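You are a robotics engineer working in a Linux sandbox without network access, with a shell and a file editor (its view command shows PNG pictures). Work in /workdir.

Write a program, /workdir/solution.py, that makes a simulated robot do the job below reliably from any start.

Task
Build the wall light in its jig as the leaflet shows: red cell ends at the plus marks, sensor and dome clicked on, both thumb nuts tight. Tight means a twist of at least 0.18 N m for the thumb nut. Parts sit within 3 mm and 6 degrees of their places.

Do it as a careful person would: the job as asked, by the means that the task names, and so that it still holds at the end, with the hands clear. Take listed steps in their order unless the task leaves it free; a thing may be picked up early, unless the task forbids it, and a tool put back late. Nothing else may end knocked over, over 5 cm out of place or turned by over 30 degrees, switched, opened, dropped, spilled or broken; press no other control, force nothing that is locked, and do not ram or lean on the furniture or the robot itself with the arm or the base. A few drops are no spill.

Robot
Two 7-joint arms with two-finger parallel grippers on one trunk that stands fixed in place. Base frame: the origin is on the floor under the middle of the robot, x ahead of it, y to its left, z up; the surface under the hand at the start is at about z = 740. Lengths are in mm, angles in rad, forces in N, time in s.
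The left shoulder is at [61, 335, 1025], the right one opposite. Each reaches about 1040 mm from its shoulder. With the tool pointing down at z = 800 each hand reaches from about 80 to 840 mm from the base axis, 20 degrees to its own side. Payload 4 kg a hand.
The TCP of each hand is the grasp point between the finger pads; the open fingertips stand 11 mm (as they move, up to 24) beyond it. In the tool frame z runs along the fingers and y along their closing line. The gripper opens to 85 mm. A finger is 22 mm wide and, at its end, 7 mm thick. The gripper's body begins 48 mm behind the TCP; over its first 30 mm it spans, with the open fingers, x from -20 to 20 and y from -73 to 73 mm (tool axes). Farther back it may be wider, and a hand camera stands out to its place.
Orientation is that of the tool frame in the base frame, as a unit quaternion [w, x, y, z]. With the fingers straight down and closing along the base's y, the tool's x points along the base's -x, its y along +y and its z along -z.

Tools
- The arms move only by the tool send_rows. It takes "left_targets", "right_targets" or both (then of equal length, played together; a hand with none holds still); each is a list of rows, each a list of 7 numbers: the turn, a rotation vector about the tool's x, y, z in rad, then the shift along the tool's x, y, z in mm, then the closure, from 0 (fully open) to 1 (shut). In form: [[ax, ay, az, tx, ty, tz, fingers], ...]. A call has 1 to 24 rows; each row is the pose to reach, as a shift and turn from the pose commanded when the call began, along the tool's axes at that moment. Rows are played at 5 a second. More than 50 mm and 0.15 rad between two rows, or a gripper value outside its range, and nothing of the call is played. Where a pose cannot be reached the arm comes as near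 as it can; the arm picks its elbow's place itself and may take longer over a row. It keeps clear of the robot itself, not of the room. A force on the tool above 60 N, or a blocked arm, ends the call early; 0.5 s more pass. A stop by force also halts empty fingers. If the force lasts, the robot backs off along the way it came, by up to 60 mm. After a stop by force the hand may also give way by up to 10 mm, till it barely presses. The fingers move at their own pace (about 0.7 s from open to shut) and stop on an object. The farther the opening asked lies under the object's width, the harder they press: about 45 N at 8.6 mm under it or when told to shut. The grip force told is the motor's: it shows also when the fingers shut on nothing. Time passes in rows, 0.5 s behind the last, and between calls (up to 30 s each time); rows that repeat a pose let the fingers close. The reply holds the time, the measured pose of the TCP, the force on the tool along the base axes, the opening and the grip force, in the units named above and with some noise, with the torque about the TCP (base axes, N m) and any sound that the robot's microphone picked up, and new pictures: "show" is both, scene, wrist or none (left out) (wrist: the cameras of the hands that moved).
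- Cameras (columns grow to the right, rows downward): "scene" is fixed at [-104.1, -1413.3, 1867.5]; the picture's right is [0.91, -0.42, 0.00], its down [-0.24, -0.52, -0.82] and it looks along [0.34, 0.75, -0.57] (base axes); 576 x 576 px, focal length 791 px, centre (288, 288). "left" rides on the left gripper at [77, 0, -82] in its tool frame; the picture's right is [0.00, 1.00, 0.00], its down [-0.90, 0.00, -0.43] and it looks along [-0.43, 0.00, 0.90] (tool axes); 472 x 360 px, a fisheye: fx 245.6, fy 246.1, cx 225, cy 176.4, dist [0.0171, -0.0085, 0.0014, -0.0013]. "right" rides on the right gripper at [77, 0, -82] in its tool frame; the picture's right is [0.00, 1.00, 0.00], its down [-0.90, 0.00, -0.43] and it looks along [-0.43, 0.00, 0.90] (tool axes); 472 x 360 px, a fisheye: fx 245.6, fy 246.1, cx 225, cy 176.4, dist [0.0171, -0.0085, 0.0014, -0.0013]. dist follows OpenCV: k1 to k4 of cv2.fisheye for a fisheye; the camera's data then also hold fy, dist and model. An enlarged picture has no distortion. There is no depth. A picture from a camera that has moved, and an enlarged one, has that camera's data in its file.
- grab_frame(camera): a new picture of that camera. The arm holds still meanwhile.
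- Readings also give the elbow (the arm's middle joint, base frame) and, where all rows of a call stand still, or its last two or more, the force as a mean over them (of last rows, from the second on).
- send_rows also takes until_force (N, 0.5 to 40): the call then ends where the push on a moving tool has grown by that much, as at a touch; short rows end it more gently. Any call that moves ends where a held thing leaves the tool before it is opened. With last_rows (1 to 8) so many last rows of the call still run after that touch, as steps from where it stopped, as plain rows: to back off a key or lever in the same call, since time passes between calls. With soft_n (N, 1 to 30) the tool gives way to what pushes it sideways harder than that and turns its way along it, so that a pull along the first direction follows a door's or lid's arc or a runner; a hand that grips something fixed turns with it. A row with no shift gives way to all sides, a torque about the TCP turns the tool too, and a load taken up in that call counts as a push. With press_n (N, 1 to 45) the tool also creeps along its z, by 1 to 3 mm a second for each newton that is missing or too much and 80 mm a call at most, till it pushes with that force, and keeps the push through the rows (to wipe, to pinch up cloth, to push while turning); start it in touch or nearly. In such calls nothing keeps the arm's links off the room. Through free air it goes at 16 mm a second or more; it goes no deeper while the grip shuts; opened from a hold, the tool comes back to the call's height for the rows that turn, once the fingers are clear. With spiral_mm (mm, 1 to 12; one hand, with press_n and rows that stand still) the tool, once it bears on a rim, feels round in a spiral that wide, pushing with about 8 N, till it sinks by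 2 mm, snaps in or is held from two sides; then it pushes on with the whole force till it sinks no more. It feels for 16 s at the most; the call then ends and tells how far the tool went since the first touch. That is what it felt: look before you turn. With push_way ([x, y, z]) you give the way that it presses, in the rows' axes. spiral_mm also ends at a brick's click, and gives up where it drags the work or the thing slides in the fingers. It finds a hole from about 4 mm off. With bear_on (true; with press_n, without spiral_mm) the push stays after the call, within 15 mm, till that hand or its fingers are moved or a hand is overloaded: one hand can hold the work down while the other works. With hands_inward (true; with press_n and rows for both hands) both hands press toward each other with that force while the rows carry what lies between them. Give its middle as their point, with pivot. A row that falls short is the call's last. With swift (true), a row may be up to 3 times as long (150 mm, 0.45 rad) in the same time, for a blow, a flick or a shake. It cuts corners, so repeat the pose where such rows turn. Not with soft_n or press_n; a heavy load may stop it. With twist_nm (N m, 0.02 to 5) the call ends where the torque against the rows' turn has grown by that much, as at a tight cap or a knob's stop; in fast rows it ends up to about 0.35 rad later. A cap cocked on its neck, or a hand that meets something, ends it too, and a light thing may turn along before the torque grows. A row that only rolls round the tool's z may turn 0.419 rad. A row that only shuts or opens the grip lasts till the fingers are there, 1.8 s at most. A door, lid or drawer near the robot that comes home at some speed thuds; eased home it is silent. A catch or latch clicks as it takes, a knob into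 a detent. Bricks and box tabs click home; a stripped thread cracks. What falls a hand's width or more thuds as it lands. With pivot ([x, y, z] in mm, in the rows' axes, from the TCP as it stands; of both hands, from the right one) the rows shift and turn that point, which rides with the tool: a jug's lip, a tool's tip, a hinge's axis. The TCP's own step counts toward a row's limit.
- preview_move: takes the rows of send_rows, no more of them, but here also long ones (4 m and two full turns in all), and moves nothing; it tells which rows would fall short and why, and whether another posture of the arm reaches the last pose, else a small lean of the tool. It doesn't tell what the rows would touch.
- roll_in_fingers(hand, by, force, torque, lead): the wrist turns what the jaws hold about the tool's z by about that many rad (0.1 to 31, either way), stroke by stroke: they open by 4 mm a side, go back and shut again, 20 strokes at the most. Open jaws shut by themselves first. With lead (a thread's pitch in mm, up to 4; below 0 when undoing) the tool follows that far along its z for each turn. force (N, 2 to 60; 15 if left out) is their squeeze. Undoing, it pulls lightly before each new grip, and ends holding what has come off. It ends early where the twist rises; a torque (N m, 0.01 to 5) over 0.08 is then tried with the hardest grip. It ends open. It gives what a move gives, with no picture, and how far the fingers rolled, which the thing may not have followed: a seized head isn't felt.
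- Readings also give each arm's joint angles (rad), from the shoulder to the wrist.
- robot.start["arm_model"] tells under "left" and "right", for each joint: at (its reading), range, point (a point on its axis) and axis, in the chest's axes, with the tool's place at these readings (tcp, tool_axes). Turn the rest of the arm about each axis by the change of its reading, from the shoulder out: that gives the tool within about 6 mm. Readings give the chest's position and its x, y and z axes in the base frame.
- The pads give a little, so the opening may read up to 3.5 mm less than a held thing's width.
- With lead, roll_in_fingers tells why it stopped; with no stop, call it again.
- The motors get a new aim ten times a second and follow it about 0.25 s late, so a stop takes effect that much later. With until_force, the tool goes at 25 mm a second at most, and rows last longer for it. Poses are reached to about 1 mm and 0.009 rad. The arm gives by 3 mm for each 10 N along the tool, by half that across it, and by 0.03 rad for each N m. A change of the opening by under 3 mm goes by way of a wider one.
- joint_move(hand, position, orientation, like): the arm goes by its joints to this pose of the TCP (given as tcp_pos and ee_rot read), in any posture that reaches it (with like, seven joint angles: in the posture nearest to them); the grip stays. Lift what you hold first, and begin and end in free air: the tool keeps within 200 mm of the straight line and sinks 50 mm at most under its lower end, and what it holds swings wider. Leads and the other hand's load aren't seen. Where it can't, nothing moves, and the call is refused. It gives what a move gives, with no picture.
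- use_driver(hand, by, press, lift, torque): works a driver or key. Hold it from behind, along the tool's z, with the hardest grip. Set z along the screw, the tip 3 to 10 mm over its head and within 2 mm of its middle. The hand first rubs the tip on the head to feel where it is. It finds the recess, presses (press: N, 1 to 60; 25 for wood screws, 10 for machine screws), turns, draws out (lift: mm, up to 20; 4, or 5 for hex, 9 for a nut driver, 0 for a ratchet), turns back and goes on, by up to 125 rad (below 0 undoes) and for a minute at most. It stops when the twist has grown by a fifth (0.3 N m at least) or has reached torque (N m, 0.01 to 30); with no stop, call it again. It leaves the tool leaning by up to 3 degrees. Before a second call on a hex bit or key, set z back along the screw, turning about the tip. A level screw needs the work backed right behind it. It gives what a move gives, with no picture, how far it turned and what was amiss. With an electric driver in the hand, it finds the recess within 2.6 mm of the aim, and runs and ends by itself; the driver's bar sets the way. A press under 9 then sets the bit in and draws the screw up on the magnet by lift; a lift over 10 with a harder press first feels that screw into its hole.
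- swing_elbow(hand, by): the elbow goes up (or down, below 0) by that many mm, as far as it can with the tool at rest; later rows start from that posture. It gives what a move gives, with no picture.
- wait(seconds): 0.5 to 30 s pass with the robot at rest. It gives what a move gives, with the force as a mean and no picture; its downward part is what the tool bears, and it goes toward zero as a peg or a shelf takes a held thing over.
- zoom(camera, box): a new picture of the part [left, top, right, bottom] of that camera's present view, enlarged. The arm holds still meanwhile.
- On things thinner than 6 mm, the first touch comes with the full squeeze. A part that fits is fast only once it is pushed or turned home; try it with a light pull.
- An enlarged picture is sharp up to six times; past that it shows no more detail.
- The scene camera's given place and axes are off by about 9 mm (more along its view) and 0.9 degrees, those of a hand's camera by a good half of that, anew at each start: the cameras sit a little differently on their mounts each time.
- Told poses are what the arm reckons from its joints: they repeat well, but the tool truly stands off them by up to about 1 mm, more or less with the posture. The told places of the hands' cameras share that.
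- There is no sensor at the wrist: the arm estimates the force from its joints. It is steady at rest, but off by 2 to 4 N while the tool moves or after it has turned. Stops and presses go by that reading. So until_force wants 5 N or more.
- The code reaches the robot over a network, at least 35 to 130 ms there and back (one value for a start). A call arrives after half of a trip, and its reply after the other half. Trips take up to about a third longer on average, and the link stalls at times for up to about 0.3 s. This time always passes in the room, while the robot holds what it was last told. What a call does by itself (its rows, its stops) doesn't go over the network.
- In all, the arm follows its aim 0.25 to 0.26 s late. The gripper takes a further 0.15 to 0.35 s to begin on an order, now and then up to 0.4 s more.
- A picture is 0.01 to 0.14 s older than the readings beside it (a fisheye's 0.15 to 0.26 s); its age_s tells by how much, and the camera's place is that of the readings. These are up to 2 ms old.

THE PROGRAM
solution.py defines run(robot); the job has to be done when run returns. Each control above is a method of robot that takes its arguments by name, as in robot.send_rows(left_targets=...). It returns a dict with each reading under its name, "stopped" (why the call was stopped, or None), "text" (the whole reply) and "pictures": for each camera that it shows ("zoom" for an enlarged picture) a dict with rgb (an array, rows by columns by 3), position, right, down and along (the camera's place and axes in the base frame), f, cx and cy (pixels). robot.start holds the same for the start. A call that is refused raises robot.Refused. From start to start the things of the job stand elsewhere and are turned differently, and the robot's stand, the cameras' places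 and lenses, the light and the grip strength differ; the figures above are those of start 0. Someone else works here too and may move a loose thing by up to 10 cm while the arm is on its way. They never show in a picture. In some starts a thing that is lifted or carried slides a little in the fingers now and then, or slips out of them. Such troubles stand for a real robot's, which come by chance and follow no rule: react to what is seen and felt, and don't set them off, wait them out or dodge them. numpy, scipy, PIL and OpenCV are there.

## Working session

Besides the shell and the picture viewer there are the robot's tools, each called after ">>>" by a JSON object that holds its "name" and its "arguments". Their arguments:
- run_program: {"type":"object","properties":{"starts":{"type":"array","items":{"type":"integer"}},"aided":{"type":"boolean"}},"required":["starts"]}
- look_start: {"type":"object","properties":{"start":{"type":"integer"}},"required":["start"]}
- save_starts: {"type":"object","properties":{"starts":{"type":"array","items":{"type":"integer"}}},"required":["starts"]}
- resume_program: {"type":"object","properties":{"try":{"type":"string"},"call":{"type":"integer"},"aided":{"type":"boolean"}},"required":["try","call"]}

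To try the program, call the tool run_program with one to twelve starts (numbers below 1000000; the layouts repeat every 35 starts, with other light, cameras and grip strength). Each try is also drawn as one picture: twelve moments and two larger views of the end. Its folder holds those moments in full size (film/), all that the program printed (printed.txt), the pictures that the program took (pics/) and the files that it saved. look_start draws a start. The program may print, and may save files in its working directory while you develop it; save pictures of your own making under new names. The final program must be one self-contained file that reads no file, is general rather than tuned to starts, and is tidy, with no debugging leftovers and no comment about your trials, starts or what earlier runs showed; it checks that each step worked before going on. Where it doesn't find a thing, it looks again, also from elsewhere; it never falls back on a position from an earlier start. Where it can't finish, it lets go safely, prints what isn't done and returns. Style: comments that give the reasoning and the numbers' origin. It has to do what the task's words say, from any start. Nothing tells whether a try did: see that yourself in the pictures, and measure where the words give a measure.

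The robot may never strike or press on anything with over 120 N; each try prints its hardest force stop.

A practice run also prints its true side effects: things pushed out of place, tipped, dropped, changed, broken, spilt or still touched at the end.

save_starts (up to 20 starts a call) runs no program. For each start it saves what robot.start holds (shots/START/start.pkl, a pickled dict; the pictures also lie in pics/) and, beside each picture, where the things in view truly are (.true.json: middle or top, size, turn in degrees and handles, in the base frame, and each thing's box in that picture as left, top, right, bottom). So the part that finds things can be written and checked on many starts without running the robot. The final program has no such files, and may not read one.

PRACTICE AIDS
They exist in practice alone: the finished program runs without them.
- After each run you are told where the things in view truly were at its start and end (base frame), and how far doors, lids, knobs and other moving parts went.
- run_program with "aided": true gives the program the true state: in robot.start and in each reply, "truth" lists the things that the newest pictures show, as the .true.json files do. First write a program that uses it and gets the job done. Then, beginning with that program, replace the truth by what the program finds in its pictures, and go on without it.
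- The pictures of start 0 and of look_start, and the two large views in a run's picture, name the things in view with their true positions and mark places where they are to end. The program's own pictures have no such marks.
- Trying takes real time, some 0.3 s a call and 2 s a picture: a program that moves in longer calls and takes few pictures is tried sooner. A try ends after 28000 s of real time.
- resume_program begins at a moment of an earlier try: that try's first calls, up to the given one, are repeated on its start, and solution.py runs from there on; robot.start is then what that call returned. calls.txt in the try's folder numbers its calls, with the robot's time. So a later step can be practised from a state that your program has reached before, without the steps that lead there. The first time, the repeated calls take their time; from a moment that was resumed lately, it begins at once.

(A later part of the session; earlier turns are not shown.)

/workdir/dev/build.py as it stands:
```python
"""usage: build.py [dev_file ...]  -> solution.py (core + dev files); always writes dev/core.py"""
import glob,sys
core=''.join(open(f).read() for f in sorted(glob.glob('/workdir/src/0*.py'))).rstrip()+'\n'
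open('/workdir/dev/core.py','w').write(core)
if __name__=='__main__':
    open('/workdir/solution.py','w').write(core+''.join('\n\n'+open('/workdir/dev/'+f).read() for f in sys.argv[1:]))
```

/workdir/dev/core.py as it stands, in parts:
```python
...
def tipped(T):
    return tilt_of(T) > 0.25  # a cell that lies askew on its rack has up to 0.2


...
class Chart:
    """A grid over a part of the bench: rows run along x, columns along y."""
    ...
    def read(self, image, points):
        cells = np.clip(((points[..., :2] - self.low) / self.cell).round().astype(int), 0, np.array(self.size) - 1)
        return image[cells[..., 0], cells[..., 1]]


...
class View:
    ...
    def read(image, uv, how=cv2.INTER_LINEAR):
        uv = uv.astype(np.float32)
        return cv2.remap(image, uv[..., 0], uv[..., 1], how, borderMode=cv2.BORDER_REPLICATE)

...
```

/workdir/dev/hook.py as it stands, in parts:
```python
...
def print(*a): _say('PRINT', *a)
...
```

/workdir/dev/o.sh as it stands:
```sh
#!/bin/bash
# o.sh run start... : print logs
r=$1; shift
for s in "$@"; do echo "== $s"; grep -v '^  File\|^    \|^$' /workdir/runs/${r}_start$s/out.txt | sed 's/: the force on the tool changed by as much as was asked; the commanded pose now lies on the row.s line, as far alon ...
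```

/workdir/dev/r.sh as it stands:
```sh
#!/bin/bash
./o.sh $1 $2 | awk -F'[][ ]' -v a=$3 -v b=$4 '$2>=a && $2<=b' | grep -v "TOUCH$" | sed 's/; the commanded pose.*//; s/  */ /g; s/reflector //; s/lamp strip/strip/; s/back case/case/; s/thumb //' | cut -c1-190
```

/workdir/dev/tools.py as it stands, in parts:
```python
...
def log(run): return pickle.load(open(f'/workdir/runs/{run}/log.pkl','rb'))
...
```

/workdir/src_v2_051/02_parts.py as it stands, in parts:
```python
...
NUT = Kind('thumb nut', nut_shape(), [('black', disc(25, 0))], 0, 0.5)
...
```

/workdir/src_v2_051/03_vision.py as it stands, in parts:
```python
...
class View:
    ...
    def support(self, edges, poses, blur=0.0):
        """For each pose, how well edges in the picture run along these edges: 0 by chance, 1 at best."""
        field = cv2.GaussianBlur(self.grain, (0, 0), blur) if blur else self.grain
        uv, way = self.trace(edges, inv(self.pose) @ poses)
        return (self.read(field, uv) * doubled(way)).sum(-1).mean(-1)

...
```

```bash
cd /workdir/dev; ./r.sh 052 129 222 250 | cut -c1-150; echo; ./r.sh 052 134 266 360 | cut -c1-150
```

```text
[222 366] reg v77 err=[ 1. 0.2 -0.3] -4 m=0.56
[222 366] carrier d=[-0.67 -0.12 0. ] [0 0 1] m=0.80
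[222 366] fit#75 v77 lens m=0.53 d=[-0.51 -2.28 0.17] [1 4 1] z=780.6
[222 366] SEAT lens shows=True sits=True off=[ 0.16 -2.16 0.17] [1 4 0]
[222 366] STEP 14 lens
[223 370] PICK lens [ 807. -358. 745.] tilt=0 right cost=5.4 open=51 lean=[ -0. -17. 0.] yaw=49
[224 370] fit#76 v78 lens m=0.89 d=[ 1.06 0.32 -0.63] [0 0 1] z=739.4
[225 373] lowered err=[ 0.1 -0.1 -0.3] [ 1 1 -5] F=[-0.1 -0.8 2.9]
[227 374] fit#77 v79 lens m=0.83 d=[-0.91 -0.05 0.16] [-1 0 -4] z=740.2
[227 374] gripped w=32.6 dheld=[-0.83 -0.06 0.45] [-3 0 1] F=[-0.3 -0.6 3.2]
[230 380] fit#78 v80 lens m=0.80 d=[ 0.01 -0.03 0.22] [0 0 1] z=809.3
[230 380] fit#79 v80 lens m=0.84 d=[ 0.03 -0.24 0.31] [-25 -1 1] z=809.4
[230 380] hold d=[-0.06 -0.02 0. ] [0 0 1]
[230 380] reg v81 err=[0.9 0.9 0.3] -4 m=0.42
[230 380] carrier d=[-0.22 -0.3 0. ] [ 0 0 -3] m=0.69
[232 384] lowered err=[0.5 0.3 0.5] [1 0 0] F=[-0.1 2.5 6.2]
[232 384] INSERT lens ok=True calls=2
[235 387] reg v82 err=[ 0.5 -0. 1.1] -1 m=0.52
[235 387] carrier d=[0.04 0.02 0. ] [0 0 0] m=0.74
[235 387] fit#80 v82 lens m=0.58 d=[ 0.94 2.88 -0.28] [ -5 -15 -2] z=780.1
[235 387] SEAT lens shows=True sits=False off=[ 0.91 2.86 -0.28] [ -5 -15 -2]
[235 387] STEP 14 lens
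[237 396] PICK lens [530. 6. 785.] tilt=1 left cost=8.6 open=51 lean=[-0. -0. 0.] yaw=-90
[238 396] fit#81 v83 lens m=0.56 d=[-1.53 4.78 -0.41] [ 0 0 11] z=779.8
[239 400] lowered err=[-0. -0.3 -0.7] [ 2 5 -3] F=[-0.1 -0.7 0.5]
[241 402] fit#82 v84 lens m=0.64 d=[ 0.32 -0.05 -1.02] [-1 -3 -6] z=779.1
[241 402] gripped w=32.6 dheld=[ 0.85 0.04 -0.92] [ 1 -2 -2] F=[ 1. -0.4 3.5]
[244 404] fit#83 v85 lens m=0.72 d=[-0.32 -0.13 -0.37] [ 0 -4 -2] z=807.7
[244 404] fit#84 v85 lens m=0.76 d=[-0.38 -0.21 -0.14] [ -7 -16 -2] z=807.9
[244 404] hold d=[-0. -0.13 -0. ] [ 0 -4 -2]
[244 404] reg v86 err=[ 1.5 -0.1 -1.1] 2 m=0.46
[244 404] carrier d=[ 0.18 -0.02 0. ] [0 0 1] m=0.57
[246 409] lowered err=[-0.1 -0.2 -0.3] [-1 -1 -2] F=[0. 0. 3.8]
[246 409] INSERT lens ok=True calls=2
[249 412] reg v87 err=[ 1. -0.1 -0.7] 5 m=0.55
[249 412] carrier d=[ 0.23 -0.05 0. ] [0 0 0] m=0.65
[249 412] fit#85 v87 lens m=0.44 d=[ 0.98 -0.63 -0.15] [ 5 -15 14] z=780.3
[249 412] SEAT lens shows=True sits=True off=[ 1.21 -0.68 -0.15] [ 5 -15 14]
[249 412] STEP 15 hood

[266 644] > roll_in_fingers {'hand': 'left', 'by': 0.4, 'torque': 0.3} fingers rolled: 0.017 / strokes: 2 / stopped: the twist at the wrist rose to th
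[266 644] rolled d=[0.2 0.5 0.1] F=[-0.2 -1. 0.2] T=[0.15, 0.01, 0.16]
[269 646] reg v91 err=[ 0. -0.7 0.1] 2 m=0.66
[269 646] carrier d=[-0.04 -0. 0. ] [0 0 1] m=0.74
[269 646] fit#94 v91 nut m=0.53 d=[-0. 0.39 0.16] [ 7 -2 0] z=795.0
[269 646] SEAT nut shows=True sits=True off=[0.03 0.4 0.16] [ 7 -2 0]
[269 646] STEP 18 nut
[270 650] PICK nut [864. 343. 748.] tilt=0 left cost=6.3 open=43 lean=[ -0. -17. 0.] yaw=-0
[271 650] fit#95 v92 nut m=0.01 d=[-0.85 2.27 0.11] [0 0 0] z=740.1
[271 650] PRINT Trying again: the nut is not where it was seen.
[279 662] elbow [ 373.9 435.2 1284.1] -> [ 349. 357.9 1329. ]
[282 666] EXAMINE#0 v95 nut [851. 246. 748.] -> None cpu=3
[290 682] elbow [ 228.1 473.1 1382.9] -> [ 188.9 380.9 1421.9]
[294 687] elbow [ 122.2 467.9 1418.1] -> [ 128. 448.1 1423.2]
[296 690] elbow [ 128.9 470. 1416. ] -> [ 134.1 462. 1416.9]
[299 693] elbow [ 170.8 446.2 1414.1] -> [ 171.9 439.8 1415. ]
[307 707] elbow [ 172. 438.9 1416. ] -> [ 172. 438.9 1416. ]
[309 710] elbow [ 172. 439.1 1414.9] -> [ 173.1 434. 1417.1]
[314 721] elbow [ 256.1 -246. 1387.9] -> [ 175.9 -237.1 1419.1]
[315 721] EXAMINE#1 v104 nut [246. 121. 748.] -> [232.6 104. 751.2] tilt=113 m=0.54 cpu=3
[315 721] STEP 18 nut
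[317 736] PICK nut [233. 104. 751.] tilt=113 left cost=23.7 open=43 lean=[-0. 77. 0.] yaw=2
[318 736] fit#96 v105 nut m=0.04 d=[ 2.11 -3.48 3.3 ] [0 0 0] z=753.6
[318 736] PRINT Trying again: the nut is not where it was seen.
[323 745] elbow [ 169. 457.9 1411. ] -> [ 170.9 444.1 1413.9]
[333 760] elbow [ 171.9 441.9 1415. ] -> [ 173. 436. 1415.9]
[335 762] elbow [ 173. 436. 1415.9] -> [ 173. 436. 1415.9]
[351 788] elbow [ 374. 427.1 1288.1] -> [ 349. 350. 1330.]
[352 788] EXAMINE#2 v114 nut [843. 244. 748.] -> [849.6 246.5 747.5] tilt=0 m=0.74 cpu=2
[352 788] STEP 18 nut
[354 795] elbow [ 441.1 443.2 1163.9] -> [ 442. 420.1 1177.1]
[354 795] PICK nut [850. 246. 748.] tilt=0 left cost=10.6 open=43 lean=[ -0. -34. 0.] yaw=-54
[355 795] fit#97 v115 nut m=0.68 d=[0.72 0.1 0.5 ] [0 0 0] z=740.5
[356 799] lowered err=[-0.2 -0.1 0.6] [ 3 2 -3] F=[ 1.4 -0.4 -0.5]
[358 800] fit#98 v116 nut m=0.71 d=[ 0.19 -0.18 0.64] [ 1 0 247] z=740.6
[358 800] gripped w=25.6 dheld=[ 0.32 -0.18 -0.62] [ -2 -5 250] F=[ 1.5 -0.5 -0.9]
[358 800] PUTDOWN [470. 0. 740.]
[360 804] elbow [ 397. 483.1 1226.2] -> [ 401.9 450.2 1238.9]
```

```bash
cd /workdir/dev; python mv.py 3 0.8 052_134:94,95,103,104,113,114; cat t30.py | head -40; sed -n '/^def locate/,/^def /p' ../src/04_find.py
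```

```text
"""t30.py RUN exam : candidates of locate"""
from t import *
import inspect, t13
src=inspect.getsource(core.locate).replace("        if support > enough and","        print(thing.middle.round(1),f'tilt={np.degrees(tilt_of(at)):.0f} yaw={np.degrees(yaw_of(at)):.0f} sup={support:.2f}/{enough:.2f} shown={shown}/{whole} ev={evidence:.0f}',possible(thing),right_colour(views,kind,at)); CANDS.append((evidence,at,views))\n        if support > enough and")
core.CANDS=[]; exec(src,core.__dict__)
def go(run,k,n=2):
    core.CANDS.clear(); t13.redo(run,k); kind=KINDS[log(run)['exams'][k]['kind']]
    return [draw(v,[(kind.shape,at)]) for e,at,vs in sorted(core.CANDS,key=lambda c:-c[0])[:n] for v in vs]
if __name__=='__main__':
    mont(go(sys.argv[1],int(sys.argv[2])),4,'/workdir/tmp/m.png',1)
def locate(views, kind, spot, heights, known, possible):
    """A thing of this kind in any posture near a spot, with its middle at one of the heights, or None. The
    outline of each posture is slid over each view; the best matches of all views together are then fitted."""
    cell, reach = max(1.0, kind.radius / 60), 30 + kind.radius / 4
    across = np.arange(-reach, reach, 1.5 * cell)
    middles = np.stack(np.meshgrid(spot[0] + across, spot[1] + across, heights), -1).reshape(len(across), -1, 3)
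    levelled = [view.levelled(spot, kind.radius + reach + 15, cell) for view in views]
    for view in views + levelled:
        view.discount(known)
    fields = [(view, cv2.GaussianBlur(view.grain, (0, 0), 1.0), view.project(middles)) for view in levelled]
    guesses = []
    for turn in postures(kind):
        at, score = pose(spot, turn) @ flat(z=-kind.height / 2), 0
        for view, field, where in fields:
            uv, way = view.trace(kind.shape.outline(apply(inv(at), view.pose[:3, 3])), inv(view.pose) @ at)
            uv = (uv - view.project(spot)).round().astype(int)
            stamp = np.zeros((2 * abs(uv).max() + 1,) * 2 + (2,), np.float32)
            stamp[tuple(uv.T[::-1] + len(stamp) // 2)] = doubled(way)
            score += view.read(sum(cv2.filter2D(field[..., k], -1, stamp[..., k]) for k in (0, 1)) / norm(stamp), where)
        guesses.append((score.max(), pose(middles.reshape(-1, 3)[score.argmax()] - spot) @ at))
    ranked = [at for _, at in sorted(guesses, key=lambda guess: -guess[0])]
    # A round outline matches more by chance than an angular one, so each tilt gets its turn.
    guesses = [at for tip in TIPS for at in [at for at in ranked if abs(tilt_of(at) - tip) < 0.1][:4]]
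    spans = None if kind.radius < 30 else (6, 6, 10, 0.5 * (kind is not CELL), 0.3, 0.03)
    best, most = None, 0
    for guess in guesses:
        at = fit(views, kind.shape, guess, (5, 5, 5, 0.2, 0.2, 0.2), spans)[0] if spans else guess
        for seen in (levelled, views):
            at, support = fit(seen, kind.shape, at, (5, 5, 5, 0.2, 0.2, 0.2), covers=known)
        if kind.radius > 100 and support > 0.5 * kind.crisp:
            at = fit_lengthwise(views, kind.shape, at, known)[0]
            at, support = fit(views, kind.shape, at, (5, 5, 5, 0.2, 0.2, 0.2), (3, 3, 10, 0.1, 0.16, 0.02), known)
        thing = Thing(kind, at, 1 + support / kind.crisp)
        shown, whole = (sum(len(view.outline(kind.shape, at, covers)) for view in views) for covers in (known, ()))
        evidence = (support - (0.3 if kind is LENS else 0.1)) * shown  # a lens's cones show faintly through it too
        enough = clarity(kind, at) * (0.6 * kind.crisp if kind.radius > 40 else max(0.7 * kind.crisp, 0.34))
        if support > enough and shown > 0.4 * whole and evidence > most and possible(thing) and right_colour(views, kind, at):
            best, most = thing, evidence
    return best


def mount_from_pads(view):
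```

View /workdir/tmp/m.png

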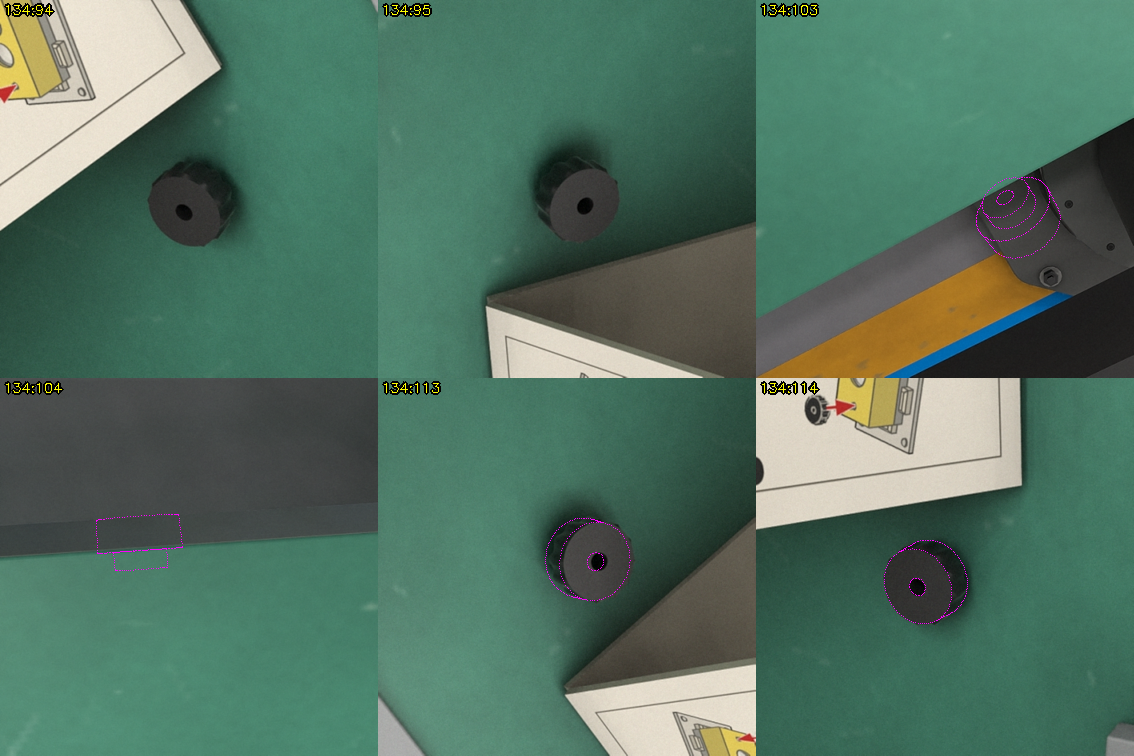

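```bash
cd /workdir/dev; python t30.py 052_134 0 2>&1 | sort -t= -k7 | cut -c1-150 | grep -E "tilt=[0-9] |tilt=1[0-9] |tilt=17|->" | head -20; sed -n '/^def clarity/,/^def /p;/^def right_colour/,/^def /p' ../src/*.py; grep -n "^NUT\|crisp" ../src/02_parts.py
```

```text
def right_colour(views, kind, at):
    """Whether a thing has its kind's colour where it seems to lie. Nut, cup and dome have much the same outline;
    in units of the mat's brightness a nut is dark all over (up to 0.8), the dome is light all over (from 1.6),
    and a cup's mirror is both (under 1.1 and over 1.25). From the side they are darker."""
    inside = np.concatenate([disc(d, kind.height - (9 if kind in (CELL, SENSOR) else 2), n=2 * d) for d in (8, 11, 14, 16)])
    if kind in TURNED:  # any two long edges might be such a part's sides
        inside = inside * (*kind.corners.max(0)[:2] / 9, 0) + GRIPS[kind].middle * UP
    inside = apply(at, inside)
    for view in views:
        shown = view.shows(inside)
        if view.mat is None or shown.mean() < (0.4 if kind in TURNED else 1):
            continue
        rgb = view.read(view.rgb, view.project(inside[shown])[None])
        dark, light = np.percentile(rgb.sum(2) / view.mat.sum(), (10, 90))
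        seen = NUT if light < 1.03 else DOME if dark > 1.35 else CUP
        if kind in (NUT, CUP, DOME) and seen is not kind and (not tipped(at) or (kind, seen) not in ((CUP, NUT), (DOME, CUP))):
            return False
        shares = colours(rgb * (MAT / view.mat))
        if kind in (SENSOR, CELL, HOOD) and sum(shares[name].mean() for name, _ in kind.paint if name) < 0.15:
            return False
        if kind in (LENS, STRIP) and shares['mat'].mean() > 0.3:
            return False
        if kind is SENSOR and tipped(at) and unit((view.pose - at)[:3, 3]) @ at[:3, 2] > 0.3:  # only its cap tells which way up
            cap = view.read(view.rgb, view.project(apply(at, disc(4, kind.height)))[None])
            if colours(cap * (MAT / view.mat))['orange'].mean() > 0.7:
                return False
    return True


def bench_outline(mat):
def clarity(kind, at):
    """A tipped nut shows a fluted outline and black edges on black, which get less than the usual support."""
    return 0.65 if kind is NUT and tipped(at) else 1


def locate(views, kind, spot, heights, known, possible):
129:    z look alike, 0 for a round thing; `crisp` is the support that its edges get where they truly are."""
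131:    def __init__(self, name, shape, paint, ways, crisp):
132:        self.name, self.shape, self.paint, self.ways, self.crisp = name, shape, paint, ways, crisp
149:NUT = Kind('thumb nut', nut_shape(), [('black', disc(25, 0))], 0, 0.5)
```

```bash
cd /workdir/dev; python t30.py 052_134 0 2>&1 | tail -40 | cut -c1-150; cat t13.py
```

```text
Traceback (most recent call last):
  File "/workdir/dev/t30.py", line 10, in <module>
    mont(go(sys.argv[1],int(sys.argv[2])),4,'/workdir/tmp/m.png',1)
         ~~^^^^^^^^^^^^^^^^^^^^^^^^^^^^^^
  File "/workdir/dev/t30.py", line 7, in go
    core.CANDS.clear(); t13.redo(run,k); kind=KINDS[log(run)['exams'][k]['kind']]
                        ~~~~~~~~^^^^^^^
  File "/workdir/dev/t13.py", line 3, in redo
    L=log(run); e=L['exams'][k]; j=Job.__new__(Job); j.table=e['table']; j.fixed=[Thing(KINDS[n],p) for n,p,f in e['things']]; j.loose=[]; j.mistaken=
  File "/workdir/dev/tools.py", line 42, in log
    def log(run): return pickle.load(open(f'/workdir/runs/{run}/log.pkl','rb'))
                                     ~~~~^^^^^^^^^^^^^^^^^^^^^^^^^^^^^^^^^^^^^
FileNotFoundError: [Errno 2] No such file or directory: '/workdir/runs/052_134/log.pkl'
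from t import *
def redo(run,k,show=None):
    L=log(run); e=L['exams'][k]; j=Job.__new__(Job); j.table=e['table']; j.fixed=[Thing(KINDS[n],p) for n,p,f in e['things']]; j.loose=[]; j.mistaken=[]; j.foreign=np.zeros((2000,2000),bool); j.chart=Chart((180,-660),(1060,720),2); j.room_map=np.full(j.chart.size,1000.)
    vs=[vw(L,i) for i in e['views']]; it=iter(vs)
    class A: zoom=frame=lambda *a: next(it)
    j.look_down=lambda *a: A(); t0=time.time(); kind=KINDS[e['kind']]; r=j.examine(kind,e['spot'])
    tr=[(t['centre'],t['tilt']) for t in e['truth'] or [] if e['kind'].split()[-1] in t['name'] and norm(np.array(t['centre'][:2])-e['spot'][:2])<70]
    print(run,k,e['kind'],e['spot'].round(),r and f'{r.middle.round(1)} tilt={np.degrees(tilt_of(r.pose)):.0f} m={r.score-1:.2f}',tr,f'{time.time()-t0:.0f}s',flush=True)
    if show is not None: show+=[draw(v,[(kind.shape,r.pose)] if r else []) for v in vs]
if __name__=='__main__':
    ims=[]
    for k in sys.argv[2:]: redo(sys.argv[1],int(k),ims)
    mont(ims,4,'/workdir/tmp/m.png',1)
```

```bash
cd /workdir/dev; python t30.py 052_start134 0 2>&1 | tail -40 | cut -c1-150; cat > t50.py <<'E'
from t import *
L=log('052_start134'); s=L['snaps'][max(k for k in L['snaps'] if k<275)]
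ch=Chart((180,-660),(1060,720),2)
p=np.array([849.6,246.5,747.5])
print(ch.read(s['room'],p), ch.read(s['foreign'],p))
E
python t50.py
```

```text
[853.9 251.1 740.4] tilt=28 yaw=-155 sup=0.21/0.23 shown=636/636 ev=69 False True
[850.6 250.1 743.6] tilt=25 yaw=-60 sup=0.23/0.23 shown=672/672 ev=87 False True
[854.5 247.6 744.2] tilt=44 yaw=168 sup=0.25/0.23 shown=636/636 ev=95 False True
[854.6 247.4 744. ] tilt=46 yaw=155 sup=0.22/0.23 shown=636/636 ev=79 False True
[854.2 247.9 744.8] tilt=45 yaw=-174 sup=0.23/0.23 shown=636/636 ev=84 False True
[853.7 251.1 740.3] tilt=41 yaw=-146 sup=0.22/0.23 shown=640/640 ev=76 False True
[854.2 247.6 744.2] tilt=66 yaw=-178 sup=0.21/0.23 shown=632/632 ev=68 False True
[853.3 247.9 746. ] tilt=67 yaw=-167 sup=0.22/0.23 shown=645/645 ev=75 False True
[856.8 250.4 739.3] tilt=75 yaw=-137 sup=0.18/0.23 shown=667/667 ev=50 False True
[852.4 246.6 747.1] tilt=70 yaw=161 sup=0.20/0.23 shown=640/640 ev=65 False True
[857.3 250.3 738.5] tilt=75 yaw=-165 sup=0.19/0.23 shown=660/660 ev=61 False True
[856.6 248.7 743.4] tilt=77 yaw=-161 sup=0.20/0.23 shown=662/662 ev=67 False True
[856.9 250.4 739.4] tilt=76 yaw=-148 sup=0.17/0.23 shown=668/668 ev=45 False True
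[854.4 247.5 744.6] tilt=68 yaw=176 sup=0.21/0.23 shown=632/632 ev=67 False True
[835.6 213.9 750.5] tilt=94 yaw=101 sup=0.27/0.23 shown=571/571 ev=96 True False
[845.  215.2 748.9] tilt=92 yaw=106 sup=0.17/0.23 shown=548/548 ev=38 True False
[853.2 248.3 744. ] tilt=80 yaw=180 sup=0.15/0.23 shown=668/668 ev=34 False True
[856.5 252.3 742.2] tilt=85 yaw=-105 sup=0.16/0.23 shown=621/621 ev=39 False True
[849.6 248.1 746.8] tilt=102 yaw=167 sup=0.15/0.23 shown=640/640 ev=29 False True
[831.2 213.2 749.8] tilt=94 yaw=116 sup=0.30/0.23 shown=564/564 ev=111 True False
[851.2 250.  741.7] tilt=104 yaw=-164 sup=0.13/0.23 shown=663/663 ev=18 False True
[840.3 213.4 750.4] tilt=112 yaw=-85 sup=0.12/0.23 shown=672/672 ev=17 True False
[852.6 249.7 742.2] tilt=125 yaw=157 sup=0.15/0.23 shown=683/683 ev=35 False True
[853.2 250.2 743.4] tilt=115 yaw=-177 sup=0.14/0.23 shown=688/688 ev=25 False True
[850.7 249.7 747.2] tilt=111 yaw=149 sup=0.15/0.23 shown=660/660 ev=31 False True
[857.2 248.6 741.5] tilt=133 yaw=-156 sup=0.14/0.23 shown=662/662 ev=27 False True
[852.4 249.7 742.5] tilt=127 yaw=165 sup=0.15/0.23 shown=680/680 ev=32 False True
[852.1 248.5 746.8] tilt=134 yaw=179 sup=0.16/0.23 shown=677/677 ev=42 False True
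[851.1 248.3 743.7] tilt=139 yaw=-135 sup=0.16/0.23 shown=654/654 ev=42 False True
[851.3 247.6 743.9] tilt=136 yaw=-118 sup=0.16/0.23 shown=654/654 ev=36 False True
[852.4 249.7 744.2] tilt=157 yaw=-148 sup=0.15/0.23 shown=680/680 ev=31 False True
[852.  248.5 746.6] tilt=150 yaw=177 sup=0.15/0.23 shown=674/674 ev=31 False True
[854.2 249.6 742.2] tilt=155 yaw=-119 sup=0.14/0.23 shown=679/679 ev=28 False True
[852.4 249.  746.9] tilt=150 yaw=159 sup=0.15/0.23 shown=660/660 ev=35 False True
[852.1 248.5 745.2] tilt=156 yaw=179 sup=0.15/0.23 shown=679/679 ev=34 False True
[853.4 249.8 737.4] tilt=159 yaw=-120 sup=0.16/0.23 shown=660/660 ev=37 False True
[850.9 249.7 748.5] tilt=158 yaw=119 sup=0.20/0.23 shown=676/676 ev=68 True True
[852.9 247.1 746.2] tilt=150 yaw=-63 sup=0.14/0.23 shown=657/657 ev=25 False True
[850.8 249.6 748.3] tilt=157 yaw=-178 sup=0.17/0.23 shown=674/674 ev=50 True True
052_start134 0 thumb nut [851. 246. 748.] None [] 3s
20.591260281974 False
```

```bash
cd /workdir/dev; python t30.py 052_start134 0 2>&1 | head -8 | cut -c1-150; sed -n '/^TIPS/,/^def clarity/p' ../src/04_find.py; sed -n '/^def fit(/,/^def fit_l/p' ../src/03_vision.py; sed -n '/^def nut_shape/,/^def /p' ../src/02_parts.py
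```

```text
[849.2 246.4 748.3] tilt=0 yaw=-1 sup=0.35/0.35 shown=632/632 ev=156 True True
[850.  246.6 747.4] tilt=6 yaw=-60 sup=0.33/0.35 shown=632/632 ev=145 True True
[853.5 248.  742.1] tilt=28 yaw=175 sup=0.20/0.23 shown=636/636 ev=65 False True
[849.2 246.4 748.2] tilt=0 yaw=-119 sup=0.35/0.35 shown=632/632 ev=156 True True
[852.1 247.6 744.8] tilt=1 yaw=120 sup=0.34/0.35 shown=632/632 ev=149 True True
[852.5 247.3 744.5] tilt=36 yaw=148 sup=0.20/0.23 shown=668/668 ev=66 False True
[853.9 247.8 743.7] tilt=33 yaw=177 sup=0.22/0.23 shown=632/632 ev=74 False True
[853.9 251.1 740.4] tilt=28 yaw=-155 sup=0.21/0.23 shown=636/636 ev=69 False True
TIPS = np.linspace(0, np.pi, 13)  # tilts that are tried: the edges pull a fit in from half such a step


class Thing:
    """A thing on the bench, with a score for how surely it is what it seems."""

    def __init__(self, kind, at, score=2.5):
        self.kind, self.pose, self.score = kind, at, score

    @property
    def middle(self):
        return apply(self.pose, (0, 0, self.kind.height / 2))

    @property
    def points(self):
        return apply(self.pose, self.kind.shape.edges[::3, 0])

    def covers(self, point, margin=0.0):
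        hull = cv2.convexHull(apply(self.pose, self.kind.corners)[:, :2].astype(np.float32))
        return cv2.pointPolygonTest(hull, (float(point[0]), float(point[1])), True) > -margin


def top_view(views, chart, z):
    """The views as one picture of the plane at height z, each spot taken from those that see it nearest and
    steepest. The mat serves as a colour card, which undoes exposure and colour cast."""
    points = chart.points(z)
    total, weights = np.zeros(points.shape), np.full(chart.size, 1e-30)
    for view in views:
        seen = view.shows(points[::4, ::4].reshape(-1, 3)).reshape(chart.size[0] // 4, -1)
        seen = cv2.erode(seen.astype(np.uint8), None).repeat(4, 0).repeat(4, 1)
        gain = 1.0 if view.mat is None else MAT / view.mat
        ray = points - view.pose[:3, 3]
        weight = seen * (300 * ray[..., 2] ** 2 / norm(ray, axis=2) ** 3) ** 10
        total += view.read(view.rgb, view.project(points)) * gain * weight[..., None]
        weights += weight
    return (total / weights[..., None]).astype(np.float32)


def colours(top):
    """How far each spot of a top view has each colour. The mat reads warm -0.25, cool -0.07, light 81."""
    r, g, b = top.transpose(2, 0, 1)
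    warm, cool, light = (r - g) / (r + g + 10), (b - g) / (b + g + 10), top.mean(2)
    plain = ramp(warm, -0.14, -0.07) * ramp(warm, 0.13, 0.07) * ramp(abs(cool), 0.14, 0.08)
    contrast = cv2.morphologyEx(light, cv2.MORPH_GRADIENT, np.ones((3, 3)))
    mat = ramp(warm, -0.1, -0.16) * ramp(cool, 0.03, -0.01)
    mat_cool = cv2.blur(mat * cool, (31, 31)) / (cv2.blur(mat, (31, 31)) + 1e-3)
    return {
        'mat': mat,
        'plain': plain,
        'black': plain * ramp(light, 115, 90) * (light > 0),
        'grey': plain * ramp(light, 175, 145) * (light > 0),
        'haze': plain * ramp(light, 100, 115),
        'pale': plain * ramp(light, 110, 135),
        'white': plain * ramp(light, 140, 175),
        'glitter': plain * ramp(contrast / (light + 60), 0.12, 0.3),
        'resin': ramp(warm, -0.05, -0.1) * ramp(cool - mat_cool, -0.005, -0.03),
        'yellow': ramp(cool, -0.2, -0.3) * ramp(warm, -0.05, 0) * ramp(warm, 0.2, 0.14),
        'orange': ramp(warm, 0.1, 0.16) * ramp(cool, -0.05, -0.1),
        'red': ramp(warm, 0.12, 0.22) * ramp(cool, -0.14, -0.08),
        'blue': ramp(cool, 0.06, 0.13)}


def outlines_like(kind, maps, chart, count):
    """Up to `count` (score, x, y, yaw) where the kind's colours fill its outline and end there."""
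    shrink = 2 if kind.radius > 60 else 1
    cell = chart.cell * shrink
    half = 2 * cell * np.ceil((kind.radius + 14) / cell / 2)
    stamp = Chart((-half, -half), (half, half), cell)
    names = {name for name, _ in kind.paint if name}
    rim = kind.paint[0][0] if kind.paint[0][0] in ('yellow', 'orange', 'blue') else 'plain'
    bench = bench_outline(maps['mat'])[::shrink, ::shrink]
    maps = {name: cv2.blur(maps[name], (shrink, shrink))[::shrink, ::shrink] for name in names | {rim}}
    turns = int(np.clip(kind.radius, 24, 90) / kind.ways) if kind.ways else 1
    yaws, scores = np.arange(turns) * 2 * np.pi / max(kind.ways, 1) / turns, []
    for yaw in yaws:
        patches = np.zeros(stamp.size, np.uint8)
        for k, (_, outline) in enumerate(kind.paint, 1):
            stamp.fill(patches, apply(flat(yaw=yaw), outline), k)
        away = cv2.distanceTransform((patches == 0).astype(np.uint8), cv2.DIST_L2, 3) * cell
        areas = [(rim, (away > 3) & (away < 11))] + [(name, patches == k) for k, (name, _) in enumerate(kind.paint, 1) if name]
        spill, *filled = [cv2.filter2D(maps[name], -1, area / area.sum()).clip(0) for name, area in areas]
        scores.append(np.prod(filled, 0) ** (1 / len(filled)) * (1 - spill))
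    best, found = np.max(scores, 0) * bench, []
    while len(found) < count and best.max() > 0.2:
        i, j = np.unravel_index(best.argmax(), best.shape)
        found.append((best[i, j], *(chart.low + cell * np.array([i, j])), yaws[np.argmax([s[i, j] for s in scores])]))
        cv2.circle(best, (int(j), int(i)), int(max(18, kind.radius / 2) / cell), 0, -1)
    return found


def best_views(views, kind, at, count):
    """The views that show most of a thing, and largest."""
    points = apply(at, kind.shape.edges[::7, 0])
    worth = np.array([view.shows(points).mean() ** 3 * view.scale(points) for view in views])
    return [views[k] for k in np.argsort(-worth)[:count] if worth[k] > 0.5 * worth.max()]


def right_colour(views, kind, at):
    """Whether a thing has its kind's colour where it seems to lie. Nut, cup and dome have much the same outline;
    in units of the mat's brightness a nut is dark all over (up to 0.8), the dome is light all over (from 1.6),
    and a cup's mirror is both (under 1.1 and over 1.25). From the side they are darker."""
    inside = np.concatenate([disc(d, kind.height - (9 if kind in (CELL, SENSOR) else 2), n=2 * d) for d in (8, 11, 14, 16)])
    if kind in TURNED:  # any two long edges might be such a part's sides
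        inside = inside * (*kind.corners.max(0)[:2] / 9, 0) + GRIPS[kind].middle * UP
    inside = apply(at, inside)
    for view in views:
        shown = view.shows(inside)
        if view.mat is None or shown.mean() < (0.4 if kind in TURNED else 1):
            continue
        rgb = view.read(view.rgb, view.project(inside[shown])[None])
        dark, light = np.percentile(rgb.sum(2) / view.mat.sum(), (10, 90))
        seen = NUT if light < 1.03 else DOME if dark > 1.35 else CUP
        if kind in (NUT, CUP, DOME) and seen is not kind and (not tipped(at) or (kind, seen) not in ((CUP, NUT), (DOME, CUP))):
            return False
        shares = colours(rgb * (MAT / view.mat))
        if kind in (SENSOR, CELL, HOOD) and sum(shares[name].mean() for name, _ in kind.paint if name) < 0.15:
            return False
        if kind in (LENS, STRIP) and shares['mat'].mean() > 0.3:
            return False
        if kind is SENSOR and tipped(at) and unit((view.pose - at)[:3, 3]) @ at[:3, 2] > 0.3:  # only its cap tells which way up
            cap = view.read(view.rgb, view.project(apply(at, disc(4, kind.height)))[None])
            if colours(cap * (MAT / view.mat))['orange'].mean() > 0.7:
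                return False
    return True


def bench_outline(mat):
    """The hull of the mat in a top view; beyond the bench's edge lie things of all colours."""
    inside = np.zeros(mat.shape, np.uint8)
    spots = cv2.findNonZero(cv2.morphologyEx((mat > 0.5).astype(np.uint8), cv2.MORPH_OPEN, np.ones((9, 9))))
    return inside if spots is None else cv2.fillConvexPoly(inside, cv2.convexHull(spots), 1)


def find_things(views, wanted, chart, table):
    """Things lying on the bench as they usually do, the likeliest first; `wanted` counts them by kind."""
    maps = functools.cache(lambda z: colours(top_view(views, chart, table + z)))
    found = []
    for kind, count in wanted.items():
        for score, x, y, yaw in outlines_like(kind, maps(37 if kind is HOOD else 10), chart, count + 3):
            guess = flat(x, y, table + RESTS_AT.get(kind, 0), yaw)
            seen = best_views(views, kind, guess, 2)
            turn = 11 / kind.radius * bool(kind.ways)
            # The case's outline doesn't tell which end has the board's bay; its inside does.
            at, support = max((fit(seen, kind.shape, guess @ flat(yaw=flip), (9, 9, 1, 0, 0, turn), (9, 9, 0, 0, 0, turn))
                               for flip in ((0, np.pi) if kind is CASE else (0,))), key=lambda result: result[1])
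            if score + support / kind.crisp > 1 and right_colour(seen[:1], kind, at):
                found.append(Thing(kind, raised(at, guess[2, 3] - at[2, 3]), score + support / kind.crisp))
    kept = []
    for thing in sorted(found, key=lambda thing: -thing.score):
        rivals = [other for other in kept if {other.kind, thing.kind} != {RACK, CELL}]
        if not any(other.covers(thing.middle) or thing.covers(other.middle) for other in rivals):
            kept.append(thing)
    return kept


def strange_spots(view, kind, things, chart, table):
    """Where something of about this kind's size lies on the mat that is none of the known things."""
    points = chart.points(table + 8)
    top = top_view([view], chart, table + 8)
    known = np.zeros(view.rgb.shape[:2], np.uint8)
    for thing in things:
        cv2.fillConvexPoly(known, cv2.convexHull(view.project(thing.points).astype(np.int32)), 1)
    mat, unknown = colours(top)['mat'], view.read(cv2.dilate(known, None), view.project(points)) == 0
    strange = (mat < 0.5) & (top[..., 1] > 0) & unknown & (bench_outline(mat) > 0)
    patches, count = ndimage.label(ndimage.binary_opening(strange, np.ones((3, 3))))
    usual = cv2.contourArea(cv2.convexHull(kind.corners[:, :2].astype(np.float32))) / chart.cell ** 2
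    return [points[patches == k].mean(0) for k in range(1, count + 1) if 0.2 < (patches == k).sum() / usual < 3]


def postures(kind):
    """The turns in which a fallen part is looked for. A small one may lie any way up, a long one lies level."""
    def turns(count, ways=1):
        return np.arange(count // ways) * 2 * np.pi / count
    if kind.radius < 30:
        angles = [(yaw, tip, spin) for tip in TIPS for yaw in turns(int(23 * np.sin(tip)) + 1)
                  for spin in turns(24, kind.ways or 24)]
    else:
        rolls = turns({LENS: 2, HOOD: 4, STRIP: 6}.get(kind, 1))  # the thin strip may lean against something
        angles = [(yaw, roll, np.pi / 2) for roll in rolls for yaw in turns(2 * int(kind.radius), kind.ways)]
        angles += [(0, tip * np.pi / 2, 0) for tip in BOTH if kind is CELL]
    return Rotation.from_euler('ZYZ', angles).as_matrix()


def clarity(kind, at):
def fit(views, shape, guess, spread, spans=None, covers=()):
    """The pose near `guess` at which the shape best fits the views, and the support that it has there.
    With `spans` a search comes first, since the edges alone pull only from a few pixels off."""
    def outlines(at):
        found = [(view, view.outline(shape, at, covers)) for view in views]
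        return [(view, edges) for view, edges in found if len(edges) >= 12]
    seen, x = outlines(guess), np.zeros(6)
    if seen and spans is not None:
        x = search(seen, guess, np.array(spans, float))
        seen = outlines(guess @ nudge(x))
    if not seen:
        return guess, 0.0
    sights = [(view, edges, lambda y, T=inv(view.pose) @ guess: T @ nudge(y)) for view, edges in seen]
    at = guess @ nudge(adjust(sights, spread, (5, 4, 3, 2, 2), x))
    return at, np.average([view.support(edges, at[None])[0] for view, edges in seen],
                          weights=[len(edges) for _, edges in seen])


def fit_lengthwise(views, shape, guess, covers):
def nut_shape():
    """The top rim counts twice, since it is clean where the sides are fluted."""
    shape = Shape(0.7).lathe((15.6, 0), (15.6, 5.4)).lathe((25, 5.4), (24, 15))
    return shape.mark(disc(24, 15)).mark(disc(5.6, 15)).mark(disc(5.6, 0), UNDERSIDE)


def tip_reach(width):
```

```bash
cd /workdir/dev; python - <<'E'
p='../src/04_find.py'
s=open(p).read()
a='''    """A tipped nut shows a fluted outline and black edges on black, which get less than the usual support."""
    return 0.65 if kind is NUT and tipped(at) else 1
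'''
b='''    """A nut's black edges get less than the usual support in a shadow, and its fluted side gets still less."""
    return 1 if kind is not NUT else 0.65 if tipped(at) else 0.8
'''
assert a in s
open(p,'w').write(s.replace(a,b))
E
python mv.py 3 0.85 052_132:106,111,120 052_129:77,82,87; sed -n '/^def lens_shape/,/^def /p' ../src/02_parts.py; sed -n '/^def search(/,/^def /p' ../src/03_vision.py; sed -n '/^class Grip/,$p' ../src/02_parts.py
```

```text
def lens_shape():
    shape = Shape().box(91.9, 32.75, 8.6, 10.4)
    for x in (-31, 0, 31):
        shape.lathe((12, 0), (20, 8.6), x=x, n=16)
    return shape


def hood_shape():
def search(seen, guess, spans):
    """The nudge within +-spans (shifts, then turns) with most support, from a coarse grid to ever finer ones.
    The grid lies along the principal directions of motion in the picture, so its steps are alike in pixels."""
    seen = [(view, edges[::len(edges) // 150 + 1], len(edges)) for view, edges in seen]
    probes = guess @ nudges(np.r_[np.zeros((1, 6)), 0.01 * np.diag(spans)])
    uv = np.concatenate([view.project(apply(probes, edges[:, 0])) for view, edges, _ in seen], 1)
    axes, extents, _ = np.linalg.svd((uv[1:] - uv[0]).reshape(6, -1) / 0.01 / np.sqrt(uv.shape[1]), full_matrices=False)
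    limits = abs(axes).sum(0) * extents
    step = 1.5
    while np.prod(2 * np.round(limits / step) + 1) > 3000:
        step *= 1.15
    best, counts = np.zeros((1, 6)), np.round(limits / step)
    while step > 0.9:
        moves = np.stack(np.meshgrid(*[np.arange(-n, n + 1) for n in counts]), -1).reshape(-1, 6)
        shares = np.unique((best[:, None] + moves * step / (extents + 1e-9) @ axes.T).reshape(-1, 6).round(6), axis=0)
        shares = shares[abs(shares).max(1) < 1.25]
        poses = guess @ nudges(shares * spans)
        score = sum(weight * view.support(edges, poses, 0.35 * step) for view, edges, weight in seen)
        best = shares[np.argsort(-score)[:30]]
        step /= 2
        counts = np.minimum(np.round(limits / step), 1)
    return best[0] * spans


def fit(views, shape, guess, spread, spans=None, covers=()):
class Grip(typing.NamedTuple):
    """How a part is held: the fingers close along its y."""
    width: float
    middle: float  # height of the faces that the pads press on
    tips: float  # height of the fingertips, which must clear both the bench and the part's seat
    entry: float  # how far above its seat the part is clear of what guides it
    slide: float = 0  # how far off its middle it may be held
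    roll: float = 0  # how far the hand may lean across the closing line before the higher finger misses it


GRIPS = {CASE: Grip(54, 6.5, 1.5, 11, 30, 0.07), BOARD: Grip(14, 12, 6, 21), CELL: Grip(18.2, 9, 1.5, 14, 5, 0.2),
         STRIP: Grip(40, 0.8, -9, 37, 30, 0.12), SENSOR: Grip(20, 10, 6, 3.5), CUP: Grip(26.8, 9, 3, 5),
         LENS: Grip(33, 9.5, 1, 8, 15, 0.15), HOOD: Grip(54, 27, 16, 50, 30, 0.2),
         NUT: Grip(25.2, 9.5, 4, 13), DOME: Grip(25.8, 5, 1.5, 4)}
SOCKET = Grip(24.6, 3.2, 1.7, 37)  # the pads slide off the thin edge of a strip that lies flat on the mat
STUD_BLOCK = Grip(19, 17, 13, 0)  # a case that lies too far out is fetched nearer by one of these,
RAKE = Grip(25, 9.5, 2.5, 0)  # and a lens that is hard to get at is raked with the open fingers
# Long parts that have rolled over by these angles are taken off their middle, which is left to the other hand.
TURNED = {STRIP: {np.pi: Grip(40, 0.8, 4.6, 0, 35), **{side * np.pi / 2: Grip(6, 3, 7, 0, LEDS[2]) for side in BOTH}},
          HOOD: {np.pi: Grip(54, 10, 20, 0, 35), **{side * np.pi / 2: Grip(37, 18.5, 18.5, 0, 35) for side in BOTH}},
          LENS: {np.pi: Grip(33, 9.5, 10.4, 0, 25)}}
```

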